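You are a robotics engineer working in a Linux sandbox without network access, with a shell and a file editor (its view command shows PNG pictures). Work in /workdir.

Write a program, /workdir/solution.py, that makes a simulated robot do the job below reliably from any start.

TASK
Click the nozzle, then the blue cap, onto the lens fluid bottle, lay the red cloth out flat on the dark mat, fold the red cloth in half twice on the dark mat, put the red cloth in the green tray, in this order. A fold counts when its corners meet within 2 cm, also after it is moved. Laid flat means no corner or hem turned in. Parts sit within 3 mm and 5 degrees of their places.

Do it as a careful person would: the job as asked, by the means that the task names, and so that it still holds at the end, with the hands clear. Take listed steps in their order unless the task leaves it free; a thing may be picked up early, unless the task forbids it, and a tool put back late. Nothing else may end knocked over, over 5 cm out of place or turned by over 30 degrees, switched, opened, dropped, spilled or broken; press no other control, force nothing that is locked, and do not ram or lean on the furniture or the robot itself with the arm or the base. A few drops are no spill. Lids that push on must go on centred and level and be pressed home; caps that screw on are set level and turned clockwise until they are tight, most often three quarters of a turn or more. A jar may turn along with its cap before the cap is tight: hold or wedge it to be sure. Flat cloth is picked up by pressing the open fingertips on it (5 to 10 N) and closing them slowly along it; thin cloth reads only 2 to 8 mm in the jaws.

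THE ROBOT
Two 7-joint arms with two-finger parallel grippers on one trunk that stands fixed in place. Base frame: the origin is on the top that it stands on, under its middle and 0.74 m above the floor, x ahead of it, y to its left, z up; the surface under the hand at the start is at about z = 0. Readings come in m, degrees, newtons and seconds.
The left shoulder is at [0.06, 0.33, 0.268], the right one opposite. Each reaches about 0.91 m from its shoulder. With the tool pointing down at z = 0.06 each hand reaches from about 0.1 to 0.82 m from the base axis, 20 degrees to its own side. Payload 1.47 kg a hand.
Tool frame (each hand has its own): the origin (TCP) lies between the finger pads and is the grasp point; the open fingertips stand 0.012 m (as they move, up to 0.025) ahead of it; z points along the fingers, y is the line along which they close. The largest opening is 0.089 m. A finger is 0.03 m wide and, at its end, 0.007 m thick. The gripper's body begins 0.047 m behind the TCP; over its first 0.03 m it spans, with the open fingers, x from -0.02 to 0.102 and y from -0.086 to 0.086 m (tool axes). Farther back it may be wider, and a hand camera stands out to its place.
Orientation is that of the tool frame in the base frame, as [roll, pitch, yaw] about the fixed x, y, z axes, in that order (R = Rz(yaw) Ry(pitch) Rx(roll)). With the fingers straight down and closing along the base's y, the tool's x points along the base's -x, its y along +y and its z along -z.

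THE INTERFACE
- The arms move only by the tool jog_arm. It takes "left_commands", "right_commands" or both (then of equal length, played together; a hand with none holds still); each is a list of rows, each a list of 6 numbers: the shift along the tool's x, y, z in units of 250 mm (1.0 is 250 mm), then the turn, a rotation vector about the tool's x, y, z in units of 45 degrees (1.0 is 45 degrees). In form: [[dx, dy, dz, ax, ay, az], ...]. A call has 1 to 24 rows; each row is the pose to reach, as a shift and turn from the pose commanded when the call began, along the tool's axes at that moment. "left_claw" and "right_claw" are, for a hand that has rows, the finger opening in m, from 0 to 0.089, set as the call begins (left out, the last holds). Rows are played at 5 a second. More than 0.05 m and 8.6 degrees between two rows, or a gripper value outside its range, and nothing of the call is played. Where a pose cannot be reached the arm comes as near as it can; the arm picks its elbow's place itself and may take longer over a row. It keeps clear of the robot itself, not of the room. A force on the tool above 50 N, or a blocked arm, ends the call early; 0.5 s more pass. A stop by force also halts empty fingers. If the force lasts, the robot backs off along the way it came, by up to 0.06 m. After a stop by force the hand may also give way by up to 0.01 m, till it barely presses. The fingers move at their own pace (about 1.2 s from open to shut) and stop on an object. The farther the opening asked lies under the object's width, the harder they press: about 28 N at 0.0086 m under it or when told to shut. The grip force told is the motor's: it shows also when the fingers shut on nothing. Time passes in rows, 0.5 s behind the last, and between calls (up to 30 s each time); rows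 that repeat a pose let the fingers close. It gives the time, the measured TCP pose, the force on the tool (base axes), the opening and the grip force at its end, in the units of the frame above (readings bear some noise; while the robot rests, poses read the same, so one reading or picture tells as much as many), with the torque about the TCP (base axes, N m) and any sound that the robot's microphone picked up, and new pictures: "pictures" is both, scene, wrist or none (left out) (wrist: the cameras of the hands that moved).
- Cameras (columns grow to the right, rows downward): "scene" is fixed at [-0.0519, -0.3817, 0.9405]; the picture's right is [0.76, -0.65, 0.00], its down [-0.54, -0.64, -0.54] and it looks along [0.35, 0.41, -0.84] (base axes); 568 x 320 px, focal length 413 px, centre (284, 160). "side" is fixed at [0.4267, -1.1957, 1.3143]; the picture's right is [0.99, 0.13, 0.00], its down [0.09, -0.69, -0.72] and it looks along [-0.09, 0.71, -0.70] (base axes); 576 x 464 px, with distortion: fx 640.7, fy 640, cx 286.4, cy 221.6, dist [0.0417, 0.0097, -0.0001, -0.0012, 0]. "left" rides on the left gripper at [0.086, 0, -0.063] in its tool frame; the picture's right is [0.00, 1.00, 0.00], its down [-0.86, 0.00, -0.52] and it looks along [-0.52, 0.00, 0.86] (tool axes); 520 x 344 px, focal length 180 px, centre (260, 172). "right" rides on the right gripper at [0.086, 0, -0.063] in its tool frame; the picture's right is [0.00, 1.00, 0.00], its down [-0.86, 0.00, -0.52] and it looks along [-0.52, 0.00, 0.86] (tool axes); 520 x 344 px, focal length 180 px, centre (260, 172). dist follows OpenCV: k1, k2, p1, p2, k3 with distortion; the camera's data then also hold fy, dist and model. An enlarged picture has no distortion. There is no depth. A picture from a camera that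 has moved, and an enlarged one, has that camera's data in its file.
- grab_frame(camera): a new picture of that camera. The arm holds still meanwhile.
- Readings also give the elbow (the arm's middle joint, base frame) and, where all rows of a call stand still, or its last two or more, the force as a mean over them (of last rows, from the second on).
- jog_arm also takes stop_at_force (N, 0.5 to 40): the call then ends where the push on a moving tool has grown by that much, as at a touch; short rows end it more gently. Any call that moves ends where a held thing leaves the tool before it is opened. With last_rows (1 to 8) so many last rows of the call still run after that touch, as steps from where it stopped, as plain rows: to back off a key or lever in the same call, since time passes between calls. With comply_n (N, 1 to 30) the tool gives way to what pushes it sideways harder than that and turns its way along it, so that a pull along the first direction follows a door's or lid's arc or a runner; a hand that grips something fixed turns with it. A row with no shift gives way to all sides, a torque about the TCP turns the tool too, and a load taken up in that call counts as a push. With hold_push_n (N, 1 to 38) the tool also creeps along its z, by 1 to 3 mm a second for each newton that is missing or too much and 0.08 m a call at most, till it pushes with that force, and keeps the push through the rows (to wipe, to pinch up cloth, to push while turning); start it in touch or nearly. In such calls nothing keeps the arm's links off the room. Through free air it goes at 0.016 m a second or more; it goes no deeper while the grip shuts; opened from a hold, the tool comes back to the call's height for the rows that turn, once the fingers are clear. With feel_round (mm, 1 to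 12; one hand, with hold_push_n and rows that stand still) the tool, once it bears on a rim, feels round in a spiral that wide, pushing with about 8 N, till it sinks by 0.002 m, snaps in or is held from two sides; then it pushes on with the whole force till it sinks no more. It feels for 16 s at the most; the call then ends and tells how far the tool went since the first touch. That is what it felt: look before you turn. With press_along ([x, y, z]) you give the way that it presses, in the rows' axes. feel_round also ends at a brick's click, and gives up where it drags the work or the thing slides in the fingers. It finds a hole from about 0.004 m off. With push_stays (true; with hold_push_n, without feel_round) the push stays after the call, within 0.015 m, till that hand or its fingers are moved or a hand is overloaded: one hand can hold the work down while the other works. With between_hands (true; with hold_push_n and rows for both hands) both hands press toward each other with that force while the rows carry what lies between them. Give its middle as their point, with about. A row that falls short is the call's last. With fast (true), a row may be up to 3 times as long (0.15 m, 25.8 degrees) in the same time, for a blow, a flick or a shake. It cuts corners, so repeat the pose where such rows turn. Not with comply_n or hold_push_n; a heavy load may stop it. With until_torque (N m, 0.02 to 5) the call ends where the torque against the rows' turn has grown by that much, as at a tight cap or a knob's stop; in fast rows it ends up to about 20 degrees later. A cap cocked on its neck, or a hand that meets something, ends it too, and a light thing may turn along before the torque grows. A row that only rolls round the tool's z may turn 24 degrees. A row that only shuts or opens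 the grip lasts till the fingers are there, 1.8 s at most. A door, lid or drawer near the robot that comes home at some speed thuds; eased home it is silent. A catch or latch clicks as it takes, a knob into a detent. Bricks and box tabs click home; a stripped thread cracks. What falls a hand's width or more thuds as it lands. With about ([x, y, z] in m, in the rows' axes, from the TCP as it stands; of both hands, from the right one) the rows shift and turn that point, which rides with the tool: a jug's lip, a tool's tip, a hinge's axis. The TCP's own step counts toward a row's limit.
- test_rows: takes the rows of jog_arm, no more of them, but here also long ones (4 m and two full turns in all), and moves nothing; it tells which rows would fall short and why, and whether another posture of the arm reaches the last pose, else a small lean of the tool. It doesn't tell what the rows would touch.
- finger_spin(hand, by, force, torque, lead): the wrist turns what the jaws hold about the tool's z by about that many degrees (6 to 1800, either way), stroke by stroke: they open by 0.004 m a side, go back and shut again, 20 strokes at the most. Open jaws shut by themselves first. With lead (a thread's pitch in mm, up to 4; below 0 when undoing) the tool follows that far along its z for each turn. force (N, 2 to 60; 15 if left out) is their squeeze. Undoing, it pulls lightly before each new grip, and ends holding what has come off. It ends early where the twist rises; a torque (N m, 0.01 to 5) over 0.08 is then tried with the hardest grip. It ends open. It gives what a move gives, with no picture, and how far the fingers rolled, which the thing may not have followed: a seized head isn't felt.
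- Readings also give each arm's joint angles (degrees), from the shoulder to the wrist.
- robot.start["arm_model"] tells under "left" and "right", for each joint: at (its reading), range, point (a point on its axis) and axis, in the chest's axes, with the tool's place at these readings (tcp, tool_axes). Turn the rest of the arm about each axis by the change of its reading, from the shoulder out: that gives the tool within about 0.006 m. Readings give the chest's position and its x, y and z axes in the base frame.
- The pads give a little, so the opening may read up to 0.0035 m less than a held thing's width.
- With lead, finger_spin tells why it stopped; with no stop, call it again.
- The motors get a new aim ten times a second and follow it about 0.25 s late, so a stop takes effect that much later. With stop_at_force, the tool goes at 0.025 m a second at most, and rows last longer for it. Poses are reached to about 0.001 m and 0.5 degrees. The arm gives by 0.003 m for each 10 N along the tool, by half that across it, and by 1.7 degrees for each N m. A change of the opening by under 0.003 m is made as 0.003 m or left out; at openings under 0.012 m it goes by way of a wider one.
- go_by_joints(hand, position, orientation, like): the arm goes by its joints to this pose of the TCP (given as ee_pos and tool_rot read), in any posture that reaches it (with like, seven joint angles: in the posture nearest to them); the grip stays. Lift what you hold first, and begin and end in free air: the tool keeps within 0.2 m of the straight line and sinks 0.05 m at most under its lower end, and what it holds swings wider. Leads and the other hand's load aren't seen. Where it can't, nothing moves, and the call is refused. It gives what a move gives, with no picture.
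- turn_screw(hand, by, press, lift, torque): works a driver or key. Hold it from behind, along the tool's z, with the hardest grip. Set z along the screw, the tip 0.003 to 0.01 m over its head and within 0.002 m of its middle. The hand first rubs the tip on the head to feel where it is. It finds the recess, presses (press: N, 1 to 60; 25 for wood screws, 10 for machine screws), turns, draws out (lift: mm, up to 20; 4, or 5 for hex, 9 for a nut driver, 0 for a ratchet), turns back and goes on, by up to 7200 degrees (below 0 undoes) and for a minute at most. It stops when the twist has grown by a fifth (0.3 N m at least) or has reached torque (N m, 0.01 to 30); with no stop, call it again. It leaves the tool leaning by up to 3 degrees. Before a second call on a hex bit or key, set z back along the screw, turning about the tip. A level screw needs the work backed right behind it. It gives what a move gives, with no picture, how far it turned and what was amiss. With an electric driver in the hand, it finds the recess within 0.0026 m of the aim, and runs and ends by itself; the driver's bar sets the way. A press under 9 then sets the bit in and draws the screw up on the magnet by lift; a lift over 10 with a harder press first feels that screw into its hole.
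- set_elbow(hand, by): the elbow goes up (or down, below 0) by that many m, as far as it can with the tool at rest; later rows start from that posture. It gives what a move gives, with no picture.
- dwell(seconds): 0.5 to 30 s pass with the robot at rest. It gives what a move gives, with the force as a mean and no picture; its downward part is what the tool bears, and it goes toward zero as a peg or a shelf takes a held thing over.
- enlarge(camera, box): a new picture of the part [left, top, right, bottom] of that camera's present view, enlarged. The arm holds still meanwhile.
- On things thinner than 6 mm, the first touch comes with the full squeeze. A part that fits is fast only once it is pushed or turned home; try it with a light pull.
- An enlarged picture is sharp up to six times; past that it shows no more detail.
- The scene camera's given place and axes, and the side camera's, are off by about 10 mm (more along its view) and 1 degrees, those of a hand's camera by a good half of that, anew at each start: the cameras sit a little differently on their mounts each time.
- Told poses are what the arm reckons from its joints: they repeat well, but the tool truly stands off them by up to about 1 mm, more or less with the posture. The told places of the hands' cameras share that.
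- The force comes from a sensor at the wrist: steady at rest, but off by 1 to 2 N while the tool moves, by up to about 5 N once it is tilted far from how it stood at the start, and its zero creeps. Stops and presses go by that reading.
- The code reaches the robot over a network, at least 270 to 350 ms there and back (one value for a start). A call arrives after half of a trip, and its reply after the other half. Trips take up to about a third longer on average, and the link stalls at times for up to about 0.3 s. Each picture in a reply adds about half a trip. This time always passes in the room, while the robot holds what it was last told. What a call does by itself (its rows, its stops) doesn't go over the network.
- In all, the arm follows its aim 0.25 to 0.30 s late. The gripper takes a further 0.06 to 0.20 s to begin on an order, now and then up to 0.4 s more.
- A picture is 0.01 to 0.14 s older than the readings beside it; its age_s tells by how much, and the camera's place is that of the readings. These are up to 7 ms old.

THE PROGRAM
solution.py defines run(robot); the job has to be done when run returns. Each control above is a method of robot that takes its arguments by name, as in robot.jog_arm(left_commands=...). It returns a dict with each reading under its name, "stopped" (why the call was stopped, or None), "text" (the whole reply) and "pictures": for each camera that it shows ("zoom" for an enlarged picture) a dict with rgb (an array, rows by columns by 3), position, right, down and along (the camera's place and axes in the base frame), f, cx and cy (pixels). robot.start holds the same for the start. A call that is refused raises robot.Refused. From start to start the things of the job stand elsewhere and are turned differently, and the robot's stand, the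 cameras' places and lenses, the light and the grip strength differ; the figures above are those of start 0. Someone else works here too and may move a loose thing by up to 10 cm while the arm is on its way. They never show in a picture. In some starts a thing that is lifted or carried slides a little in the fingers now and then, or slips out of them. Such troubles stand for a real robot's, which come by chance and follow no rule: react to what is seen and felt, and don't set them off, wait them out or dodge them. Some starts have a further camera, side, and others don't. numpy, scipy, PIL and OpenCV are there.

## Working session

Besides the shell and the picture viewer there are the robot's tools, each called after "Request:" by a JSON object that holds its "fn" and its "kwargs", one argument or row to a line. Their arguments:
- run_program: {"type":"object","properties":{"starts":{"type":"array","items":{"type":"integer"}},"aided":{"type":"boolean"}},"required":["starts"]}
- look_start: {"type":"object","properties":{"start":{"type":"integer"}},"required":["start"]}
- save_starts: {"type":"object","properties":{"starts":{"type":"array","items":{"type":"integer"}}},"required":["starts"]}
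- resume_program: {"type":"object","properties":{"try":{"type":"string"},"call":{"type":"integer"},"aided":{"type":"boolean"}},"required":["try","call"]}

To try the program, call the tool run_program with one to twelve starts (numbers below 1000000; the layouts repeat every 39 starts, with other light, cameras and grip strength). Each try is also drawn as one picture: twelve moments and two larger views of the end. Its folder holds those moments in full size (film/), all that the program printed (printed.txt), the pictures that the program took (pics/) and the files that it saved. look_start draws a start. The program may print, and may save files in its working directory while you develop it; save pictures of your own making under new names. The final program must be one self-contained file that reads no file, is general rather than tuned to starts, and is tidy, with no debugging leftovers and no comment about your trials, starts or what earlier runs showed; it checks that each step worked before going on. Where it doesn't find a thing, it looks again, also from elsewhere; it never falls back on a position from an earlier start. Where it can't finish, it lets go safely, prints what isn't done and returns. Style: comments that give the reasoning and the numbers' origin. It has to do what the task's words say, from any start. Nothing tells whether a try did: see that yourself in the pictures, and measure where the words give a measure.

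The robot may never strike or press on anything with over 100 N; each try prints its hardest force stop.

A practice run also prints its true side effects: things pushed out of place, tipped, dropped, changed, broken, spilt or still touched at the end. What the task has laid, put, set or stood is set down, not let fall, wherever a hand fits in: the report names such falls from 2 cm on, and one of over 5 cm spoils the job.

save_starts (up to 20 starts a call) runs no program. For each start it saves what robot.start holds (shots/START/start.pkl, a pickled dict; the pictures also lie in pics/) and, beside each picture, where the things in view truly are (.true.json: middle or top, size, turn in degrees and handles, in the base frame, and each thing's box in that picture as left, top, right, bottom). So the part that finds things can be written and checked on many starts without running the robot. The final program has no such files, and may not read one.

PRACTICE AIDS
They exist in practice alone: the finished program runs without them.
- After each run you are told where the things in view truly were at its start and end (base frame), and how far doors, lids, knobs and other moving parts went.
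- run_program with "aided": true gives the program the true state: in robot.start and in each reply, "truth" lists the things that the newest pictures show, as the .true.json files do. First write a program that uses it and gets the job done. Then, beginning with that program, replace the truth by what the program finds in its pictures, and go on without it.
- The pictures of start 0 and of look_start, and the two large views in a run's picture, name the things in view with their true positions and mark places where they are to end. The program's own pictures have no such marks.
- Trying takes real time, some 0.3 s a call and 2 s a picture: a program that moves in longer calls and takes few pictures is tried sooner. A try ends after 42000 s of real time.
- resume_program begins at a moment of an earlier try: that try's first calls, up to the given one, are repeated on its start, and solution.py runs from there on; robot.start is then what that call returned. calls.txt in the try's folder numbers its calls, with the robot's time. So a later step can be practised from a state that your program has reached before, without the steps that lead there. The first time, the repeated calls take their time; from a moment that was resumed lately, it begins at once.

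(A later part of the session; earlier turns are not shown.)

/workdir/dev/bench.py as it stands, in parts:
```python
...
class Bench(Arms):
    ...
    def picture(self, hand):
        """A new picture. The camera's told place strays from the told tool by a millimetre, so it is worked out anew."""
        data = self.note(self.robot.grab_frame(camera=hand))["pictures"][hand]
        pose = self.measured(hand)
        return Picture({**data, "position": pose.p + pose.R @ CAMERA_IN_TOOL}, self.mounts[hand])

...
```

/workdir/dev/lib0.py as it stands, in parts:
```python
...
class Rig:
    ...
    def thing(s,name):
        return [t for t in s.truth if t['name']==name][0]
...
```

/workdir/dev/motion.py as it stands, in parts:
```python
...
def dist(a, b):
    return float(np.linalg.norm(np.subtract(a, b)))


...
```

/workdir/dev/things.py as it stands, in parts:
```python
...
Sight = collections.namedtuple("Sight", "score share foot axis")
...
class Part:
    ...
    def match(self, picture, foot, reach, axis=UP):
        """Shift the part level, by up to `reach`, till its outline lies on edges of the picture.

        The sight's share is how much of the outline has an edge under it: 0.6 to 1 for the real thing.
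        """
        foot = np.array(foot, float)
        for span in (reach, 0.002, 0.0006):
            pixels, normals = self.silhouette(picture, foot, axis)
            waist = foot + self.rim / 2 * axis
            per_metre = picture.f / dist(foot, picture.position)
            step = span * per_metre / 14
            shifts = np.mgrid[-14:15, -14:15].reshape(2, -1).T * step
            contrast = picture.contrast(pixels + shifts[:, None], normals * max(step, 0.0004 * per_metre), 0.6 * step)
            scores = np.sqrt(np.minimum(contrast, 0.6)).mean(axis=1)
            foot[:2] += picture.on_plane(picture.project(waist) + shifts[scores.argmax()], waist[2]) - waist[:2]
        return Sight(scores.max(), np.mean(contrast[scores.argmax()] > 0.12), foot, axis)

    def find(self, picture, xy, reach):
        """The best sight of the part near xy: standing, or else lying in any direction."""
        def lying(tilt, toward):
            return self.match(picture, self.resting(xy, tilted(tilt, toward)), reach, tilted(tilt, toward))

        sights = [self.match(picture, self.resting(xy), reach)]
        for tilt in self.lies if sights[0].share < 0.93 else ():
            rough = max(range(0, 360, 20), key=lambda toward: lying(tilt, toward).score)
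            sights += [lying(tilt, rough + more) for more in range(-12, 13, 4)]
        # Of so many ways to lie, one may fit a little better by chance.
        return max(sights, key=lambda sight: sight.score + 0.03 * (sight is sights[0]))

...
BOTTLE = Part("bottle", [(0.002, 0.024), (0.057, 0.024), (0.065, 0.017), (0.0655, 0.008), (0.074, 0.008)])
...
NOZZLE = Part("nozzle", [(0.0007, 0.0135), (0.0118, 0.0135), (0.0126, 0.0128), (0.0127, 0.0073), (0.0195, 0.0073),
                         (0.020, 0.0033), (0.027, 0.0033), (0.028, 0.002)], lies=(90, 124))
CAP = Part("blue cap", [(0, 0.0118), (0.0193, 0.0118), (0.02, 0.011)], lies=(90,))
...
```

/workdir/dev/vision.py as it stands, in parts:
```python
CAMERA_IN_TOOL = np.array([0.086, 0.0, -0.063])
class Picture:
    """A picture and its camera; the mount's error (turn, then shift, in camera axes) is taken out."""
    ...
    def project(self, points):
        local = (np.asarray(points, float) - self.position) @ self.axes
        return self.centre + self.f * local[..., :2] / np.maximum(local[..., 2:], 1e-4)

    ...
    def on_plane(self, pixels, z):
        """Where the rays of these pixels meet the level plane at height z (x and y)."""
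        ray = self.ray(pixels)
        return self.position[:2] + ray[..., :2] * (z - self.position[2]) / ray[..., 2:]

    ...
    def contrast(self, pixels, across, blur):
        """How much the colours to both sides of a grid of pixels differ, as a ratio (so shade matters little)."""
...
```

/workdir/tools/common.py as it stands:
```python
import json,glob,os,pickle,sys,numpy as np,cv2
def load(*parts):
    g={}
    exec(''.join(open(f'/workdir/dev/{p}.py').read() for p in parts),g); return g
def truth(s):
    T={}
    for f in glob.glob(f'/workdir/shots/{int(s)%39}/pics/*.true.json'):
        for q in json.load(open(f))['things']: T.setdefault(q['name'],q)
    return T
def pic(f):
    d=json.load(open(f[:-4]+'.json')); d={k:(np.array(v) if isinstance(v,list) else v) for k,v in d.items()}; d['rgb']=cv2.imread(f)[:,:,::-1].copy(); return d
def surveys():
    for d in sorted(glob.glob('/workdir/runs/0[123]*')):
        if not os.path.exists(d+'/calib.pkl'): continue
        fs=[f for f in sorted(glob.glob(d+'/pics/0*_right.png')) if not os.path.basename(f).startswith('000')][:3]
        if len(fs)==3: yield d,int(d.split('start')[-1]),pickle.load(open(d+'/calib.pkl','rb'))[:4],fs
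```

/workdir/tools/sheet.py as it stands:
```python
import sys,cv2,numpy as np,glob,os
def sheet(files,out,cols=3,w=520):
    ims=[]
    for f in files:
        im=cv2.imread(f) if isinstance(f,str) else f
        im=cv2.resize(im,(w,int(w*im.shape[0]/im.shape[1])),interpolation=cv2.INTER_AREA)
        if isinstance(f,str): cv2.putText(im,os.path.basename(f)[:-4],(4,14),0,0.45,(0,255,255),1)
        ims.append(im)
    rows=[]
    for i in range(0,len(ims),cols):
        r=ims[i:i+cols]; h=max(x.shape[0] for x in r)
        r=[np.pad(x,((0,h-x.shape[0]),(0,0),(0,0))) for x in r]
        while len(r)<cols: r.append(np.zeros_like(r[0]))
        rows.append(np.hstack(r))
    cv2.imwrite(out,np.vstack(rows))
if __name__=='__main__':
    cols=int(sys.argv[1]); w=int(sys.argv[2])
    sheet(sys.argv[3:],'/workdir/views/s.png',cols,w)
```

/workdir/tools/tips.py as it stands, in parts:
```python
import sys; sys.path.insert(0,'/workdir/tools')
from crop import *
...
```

```bash
cd /workdir && f(){ grep -A$3 -B$4 -m1 "$2" runs/036_start$1/log.txt | sed 's/ real[0-9]*//; s/jog_arm //; s/the commanded pose is now the measured one//' | cut -c1-260; }; echo 69; f 69 "top 0.1382" 0 7; echo 68; f 68 "pressed 0.0074" 0 6;  f 68 "top -0.0040" 0 4; echo 48; f 48 "pressed -0.0005" 3 17;  grep -c . runs/036_start52/log.txt; grep "thud\|left the tool\|DROPPED" runs/036_start52/log.txt | cut -c1-170
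```

```text
69
  #131 t186.1 {'right_claw': 0.045} | r n5 [0.12, -0.2537, 0.2444] F[0.1, 0.0, -0.4] w0.0456 g0.0 J[49, -96, 2, 165, 1, 105, -2] right hand out of reach, approached as far as the arm can: row 2 (row 2: the arm would meet the robot's body; short by 0.011 m and 
  #132 t187.3 {} | r n6 [0.12, -0.2537, 0.2444] F[0.3, -0.1, -0.4] w0.0456 g0.0 J[49, -96, 2, 165, 1, 105, -2] right hand out of reach, approached as far as the arm can: row 1 (row 1: the arm would meet the robot's body; short by 0.019 m and 6.0 degrees)
SAW 23 bottle find z0.30 share 0.99 0.64 err [0.5 0.2 0. ] axis 0 0 true 0
  #135 t189.5 {} | r n6 [0.12, -0.2537, 0.2444] F[0.1, -0.2, -0.5] w0.0456 g0.0 J[49, -96, 2, 165, 1, 105, -2] right hand out of reach, approached as far as the arm can: row 1 (row 1: the arm would meet the robot's body; short by 0.019 m and 6.0 degrees)
SAW 24 bottle find z0.30 share 0.99 0.64 err [0.5 0.2 0. ] axis 0 0 true 0
  #138 t192.2 {'right_claw': 0.0205} | r n1 [0.12, -0.2537, 0.2444] F[0.1, 0.0, -0.5] w0.0205 g0.1 J[49, -96, 2, 165, 1, 105, -2] 
  #139 t193.4 {'stop_at_force': 8} | r n8 [0.12, -0.2537, 0.2444] F[0.2, 0.1, -0.4] w0.0205 g0.1 J[49, -96, 2, 165, 1, 105, -2] right hand out of reach, approached as far as the arm can: row 1 (row 1: the arm would meet the robot's body; short by 0.02 m and 4.
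CHECK top 0.1382 snaps 0 B [ 0.123 -0.232] 0 ([1.0, 1.0, 82.0], 8) ([-30.0, 213.0, 10.0], 0)
68
  #285 t422.9 {} | r n1 [0.0869, -0.1496, 0.1217] F[-0.4, -4.3, 38.1] w0.0 g21.9 J[64, -66, 22, 178, 22, 67, -17] 
  #286 t424.0 {} | r n1 [0.0869, -0.1496, 0.1217] F[-0.5, -4.4, 38.0] w0.0 g22.2 J[64, -66, 22, 178, 22, 67, -17] 
  #287 t425.1 {} | r n1 [0.0869, -0.1496, 0.1217] F[-0.3, -4.2, 38.0] w0.0 g21.7 J[64, -66, 22, 178, 22, 67, -17] 
  #288 t426.3 {} | r n1 [0.0869, -0.1495, 0.1217] F[-0.4, -4.2, 38.1] w0.0 g21.9 J[64, -66, 22, 178, 22, 67, -17] 
  #289 t427.4 {} | r n1 [0.0869, -0.1495, 0.1217] F[-0.6, -4.2, 37.8] w0.0 g21.5 J[64, -66, 22, 178, 22, 67, -17] 
  #290 t428.7 {} | r n2 [0.0871, -0.144, 0.1304] F[0.1, -0.3, -0.7] w0.0 g23.1 J[63, -63, 22, 176, 21, 68, -17] 
CHECK pressed 0.0074 snaps 2 B [ 0.088 -0.148] 0 ([0.0, 0.0, 80.0], 0) ([0.0, 0.0, 88.0], 0)
  #300 t439.6 {'right_claw': 0.0} | r n1 [0.0885, -0.1437, 0.1794] F[0.1, 0.3, -0.7] w0.0 g22.5 J[60, -66, 19, 168, 18, 77, -18] 
  #301 t441.9 {'stop_at_force': 8} | r n4 [0.0887, -0.144, 0.1522] F[0.2, -0.2, -0.7] w0.0 g22.7 J[61, -65, 21, 173, 20, 72, -18] 
  #302 t443.2 {} | r n2 [0.0865, -0.1488, 0.1525] F[0.2, -0.4, -0.5] w0.0 g22.9 J[62, -67, 21, 173, 20, 74, -18] 
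  #303 t446.3 {'stop_at_force': 3} | r n11 [0.0869, -0.1488, 0.128] F[0.2, -0.3, -0.3] w0.0 g22.4 J[63, -65, 22, 177, 22, 68, -18] 
CHECK top -0.0040 snaps 2 B [ 0.088 -0.148] 0 ([0.0, 0.0, 80.0], 0) ([0.0, 0.0, 88.0], 0)
48
  #147 t218.7 {} | r n1 [0.2996, -0.0784, 0.1071] F[-0.3, 0.8, 11.0] w0.0212 g1.2 J[37, -12, 10, 152, 3, 40, -3] 
  #148 t220.4 {} | r n1 [0.2982, -0.0788, 0.1033] F[-0.5, 1.8, 6.3] w0.0292 g2.9 J[37, -12, 10, 152, 4, 39, -3] 
  #149 t221.5 {} | r n1 [0.2995, -0.0789, 0.1043] F[-3.1, -3.7, 14.3] w0.0232 g17.8 J[37, -12, 10, 152, 3, 40, -2] 
  #150 t222.5 {} | r n1 [0.2993, -0.079, 0.1042] F[-1.9, -3.2, 15.2] w0.0232 g18.0 J[37, -12, 10, 152, 3, 40, -3] 
  #151 t223.6 {} | r n1 [0.2994, -0.079, 0.1042] F[-2.5, -3.9, 17.7] w0.0232 g17.7 J[37, -12, 10, 152, 3, 40, -3] 
  #152 t224.6 {} | r n1 [0.2994, -0.079, 0.1042] F[-3.4, -4.8, 20.2] w0.0232 g18.0 J[37, -12, 10, 152, 3, 40, -3] 
  #153 t225.6 {} | r n1 [0.2994, -0.079, 0.1042] F[-2.6, -4.2, 21.1] w0.0232 g17.5 J[37, -12, 10, 152, 3, 40, -3] 
  #154 t226.7 {} | r n1 [0.2994, -0.079, 0.1042] F[-2.4, -4.6, 25.0] w0.0232 g17.9 J[37, -12, 10, 152, 3, 39, -2] 
  #155 t227.7 {} | r n1 [0.2994, -0.0789, 0.104] F[-3.2, -5.5, 27.6] w0.0232 g17.8 J[37, -12, 10, 152, 3, 39, -2] 
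  #156 t228.8 {} | r n1 [0.2994, -0.0789, 0.1039] F[-2.3, -5.1, 28.8] w0.0232 g17.6 J[37, -12, 10, 152, 3, 39, -2] 
  #157 t229.8 {} | r n1 [0.2995, -0.0789, 0.1038] F[-3.1, -6.0, 31.3] w0.0232 g17.8 J[37, -12, 10, 152, 3, 39, -3] 
  #158 t230.9 {} | r n1 [0.299, -0.0796, 0.103] F[-1.8, -6.6, 31.2] w0.0229 g17.6 J[37, -12, 10, 153, 3, 39, -3] 
  #159 t231.9 {} | r n1 [0.299, -0.0796, 0.103] F[-0.2, -7.7, 32.6] w0.0229 g17.5 J[37, -12, 10, 153, 4, 39, -3] 
  #160 t232.9 {} | r n1 [0.299, -0.0796, 0.1029] F[-2.5, -6.8, 34.7] w0.0229 g18.1 J[37, -12, 9, 153, 4, 39, -3] 
  #161 t234.0 {} | r n1 [0.2991, -0.0796, 0.1028] F[-3.6, -7.9, 37.4] w0.0229 g17.7 J[37, -12, 9, 153, 4, 39, -3] 
  #162 t235.0 {} | r n1 [0.2992, -0.0795, 0.1028] F[-4.7, -9.7, 42.3] w0.0229 g17.2 J[37, -12, 9, 152, 4, 39, -3] 
  #163 t236.3 {} | r n2 [0.2991, -0.0786, 0.1031] F[-0.7, -0.6, 0.8] w0.0229 g17.3 J[37, -11, 10, 152, 3, 40, -3] 
CHECK pressed -0.0005 snaps 0 B [ 0.3   -0.079] 0 ([-2.0, 2.0, 83.0], 12) ([-144.0, 5.0, 10.0], 0)
  #165 t238.7 {} | r n3 [0.2997, -0.0779, 0.1705] F[0.0, -0.6, 0.0] w0.02 g0.0 J[37, -20, 9, 147, 4, 53, -4] stopped in row 3 (right hand): the held thing left the tool; 
  #166 t239.8 {} | r n1 [0.2982, -0.0778, 0.1704] F[-0.1, -0.5, -0.3] w0.02 g0.1 J[37, -20, 9, 147, 4, 53, -3] 
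  #167 t241.4 {'right_claw': 0.045} | r n1 [0.2988, -0.0786, 0.1702] F[-0.2, -0.6, -0.2] w0.0448 g0.0 J[37, -20, 9, 147, 4, 53, -3] 
282
  #46 jog_arm t73.6 real72 {'right_claw': 0.045} | r n1 [0.15, -0.0779, 0.14] F[0.4, -0.2, -0.3] w0.0456 g0.0 J[64, -50, 6, 175, 12, 41, -15] heard: thud
DROPPED
  #109 jog_arm t160.1 real163 {} | r n8 [0.1546, 0.027, 0.1603] F[1.1, -0.6, 0.0] w0.0 g16.8 J[67, -6, 8, 134, 1, 62, -1] heard: thud / stopped in row 8 (right hand): the
  #203 jog_arm t320.1 real319 {} | r n10 [0.3981, 0.086, 0.1599] F[1.3, 1.2, 1.3] w0.0216 g1.2 J[63, 26, 13, 112, -75, 82, 139] heard: thud
  #204 jog_arm t320.9 real319 {'stop_at_force': 6} | r n3 [0.3982, 0.0858, 0.1586] F[1.4, 1.4, 1.6] w0.0 g22.6 J[63, 27, 13, 112, -75, 82, 139] stopped in row 1 (right ha
  #235 jog_arm t372.6 real367 {} | r n18 [0.0844, -0.1223, 0.153] F[1.1, 0.4, 0.5] w0.0 g20.3 J[68, -43, 14, 163, 10, 69, -2] heard: thud / stopped in row 18 (right hand)
  #293 jog_arm t464.0 real476 {} | r n19 [0.1474, -0.0921, 0.1529] F[0.9, 0.3, -0.2] w0.0 g16.4 J[60, -30, 9, 156, 6, 64, 2] stopped in row 17 (right hand): the held thin
```

```bash
cd /workdir && python3 tools/sheet.py 4 390 runs/036_start48/a_02[0123]*.jpg runs/036_start54/a_06[23]*.jpg runs/036_start52/a_06[45]*.jpg runs/036_start69/a_0{00,18,21}*.jpg runs/036_start68/a_049*.jpg
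```

```text
(no output)
```

View /workdir/views/s.png

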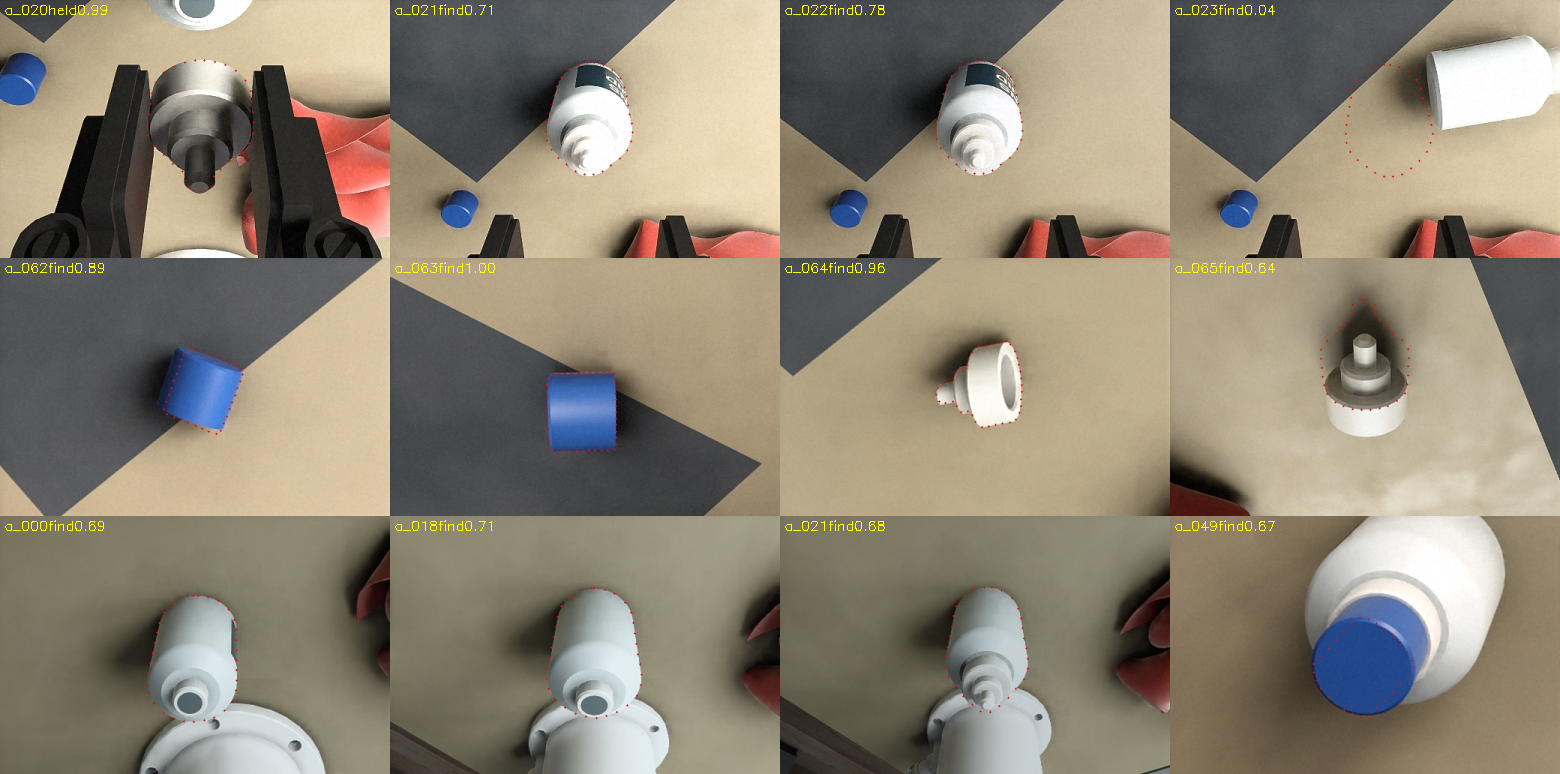

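```bash
cd /workdir && python3 - <<'E'
p='/workdir/dev/things.py'; s=open(p).read()
s=s.replace('''            scores = np.sqrt(np.minimum(contrast, 0.6)).mean(axis=1)
            foot[:2] += picture.on_plane(picture.project(waist) + shifts[scores.argmax()], waist[2]) - waist[:2]
        return Sight(scores.max(), np.mean(contrast[scores.argmax()] > 0.12), foot, axis)
''','''            # A faint edge all round counts for more than a strong one, as of a shadow, in part.
            scores = np.sqrt(np.minimum(contrast, CAPC)).mean(axis=1)
            pixels = pixels + shifts[scores.argmax()]
            foot[:2] += picture.on_plane(picture.project(waist) + shifts[scores.argmax()], waist[2]) - waist[:2]
        near = pixels + np.linspace(-0.0007, 0.0007, 5)[:, None, None] * per_metre * normals
        return Sight(scores.max(), np.mean(picture.contrast(near, normals * 0.0004 * per_metre, 1).max(axis=0) > 0.12), foot, axis)
''').replace("range(0, 360, 20), key","range(0, 360, 12), key").replace("range(-12, 13, 4)]","range(-8, 9, 4)]").replace("The sight's share is how much of the outline has an edge under it: 0.6 to 1 for the real thing.","The sight's share is how much of the outline has an edge within 0.7 mm of it.")
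open(p,'w').write(s)
E
cat > /tmp/q9.py <<'E'
import sys,time; sys.path.insert(0,'/workdir/tools')
from common import *
g=load('motion','vision','space','things'); g['LOG']=lambda *a:0; globals().update(g)
np.set_printoptions(precision=2,suppress=True,linewidth=200)
PP={p.name:p for p in (BOTTLE,NOZZLE,CAP)}; rs=np.random.RandomState(0)
D=[]
for f in sorted(glob.glob('/workdir/runs/036*/seen.pkl'))+sorted(glob.glob('/workdir/runs/035*/seen.pkl')):
    cnt={}
    for i,d in enumerate(pickle.load(open(f,'rb'))):
        if d['tag']=='held' or not d['truth']: continue
        d['true']=dist(d['foot'][:2],d['truth']['centre'][:2])<.025 and (d['part']=='bottle' or d['truth']['centre'][2]<.02) and not(d['part']=='bottle' and d['truth']['tilt']>5)
        k=(d['part'],round(d['truth']['tilt']/20),d['pic']['position'][2]>.3,d['true']); cnt[k]=cnt.get(k,0)+1
        if cnt[k]<=(1 if d['truth']['tilt']<5 and d['true'] else 3): d['id']=(f.split('/')[3],i); D.append(d)
print(len(D))
for c in [float(a) for a in sys.argv[1:]]:
    g['CAPC']=c; bad=[]; T={}; F=[]
    for d in D:
        p,R=d['pose']; P=Picture({**d['pic'],'position':p+R@CAMERA_IN_TOOL},d['mount']); part=PP[d['part']]
        xy=np.array(d['truth']['centre'][:2])+rs.uniform(-.004,.004,2) if d['true'] else d['foot'][:2]
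        s=part.find(P,xy,.012)
        if not d['true']: F.append(s.share); continue
        e=dist((s.foot+s.axis*part.height/2)[:2],d['truth']['centre'][:2]); t=np.degrees(np.arccos(s.axis[2])); tt=d['truth']['tilt']%180
        T.setdefault(d['part'],[]).append(s.share)
        if e>.004 or abs(t-tt)>10: bad.append((d['id'],d['part'],round(e*1000),round(t),tt,round(s.share,2)))
    print(c,{k:np.sort(v)[:6] for k,v in T.items()},'false',np.sort(F)[-8:]); print(bad,flush=True)
E
(python3 /tmp/q9.py 0.6 & python3 /tmp/q9.py 0.3; wait)
```

```text
235
0.6 {'bottle': array([0.61, 0.69, 0.77, 0.77, 0.77, 0.78]), 'blue cap': array([0.95, 0.96, 1.  , 1.  , 1.  , 1.  ]), 'nozzle': array([0.9 , 0.91, 0.91, 0.92, 0.92, 0.93])} false [0.54 0.58 0.7  0.85 0.87 0.95 1.   1.  ]
[(('036_start68', 14), 'nozzle', 7, 0, 124, np.float64(0.98)), (('036_start70', 9), 'nozzle', 7, 0, 125, np.float64(0.93)), (('036_start70', 35), 'blue cap', 3, 0, 90, np.float64(0.96)), (('036_start70', 36), 'blue cap', 3, 0, 90, np.float64(0.95))]
235
0.3 {'bottle': array([0.62, 0.69, 0.76, 0.77, 0.78, 0.78]), 'blue cap': array([0.98, 0.99, 1.  , 1.  , 1.  , 1.  ]), 'nozzle': array([0.9 , 0.9 , 0.91, 0.91, 0.92, 0.93])} false [0.56 0.63 0.68 1.   1.   1.   1.   1.  ]
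[(('036_start68', 14), 'nozzle', 7, 0, 124, np.float64(0.97)), (('036_start70', 9), 'nozzle', 7, 0, 125, np.float64(0.93)), (('036_start70', 35), 'blue cap', 3, 0, 90, np.float64(0.99)), (('036_start70', 36), 'blue cap', 3, 0, 90, np.float64(0.98))]
```

```bash
cd /workdir && ls && cat build.sh && wc -l dev/*.py
```

```text
__pycache__
build.sh
dev
pics
runs
shots
solution.py
start0
tools
views
#!/bin/sh
cd /workdir; f=""; for p in "$@"; do f="$f dev/$p.py"; done; cat $f > solution.py; python3 -m py_compile solution.py
    37 dev/aid.py
    27 dev/aid2.py
    26 dev/aid3.py
   320 dev/assemble.py
   122 dev/bench.py
   176 dev/cloth.py
   123 dev/clothsee.py
    40 dev/devtools.py
    23 dev/e1.py
    24 dev/e2.py
    24 dev/e3.py
    18 dev/e4.py
   284 dev/flatten.py
   173 dev/fold.py
    86 dev/fold2x.py
    92 dev/lib0.py
   215 dev/motion.py
   410 dev/old_cloth.py
    34 dev/r10.py
    17 dev/r11.py
    46 dev/r12.py
     9 dev/r13.py
     3 dev/r6.py
     9 dev/r7.py
    22 dev/r8.py
    43 dev/r9.py
    21 dev/res.py
    69 dev/space.py
   137 dev/things.py
   221 dev/vision.py
    37 dev/x1.py
    18 dev/x2.py
    34 dev/x3.py
    56 dev/x4.py
   133 dev/x5.py
   110 dev/x6.py
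    69 dev/x7.py
    34 dev/xbase.py
  3342 total
```

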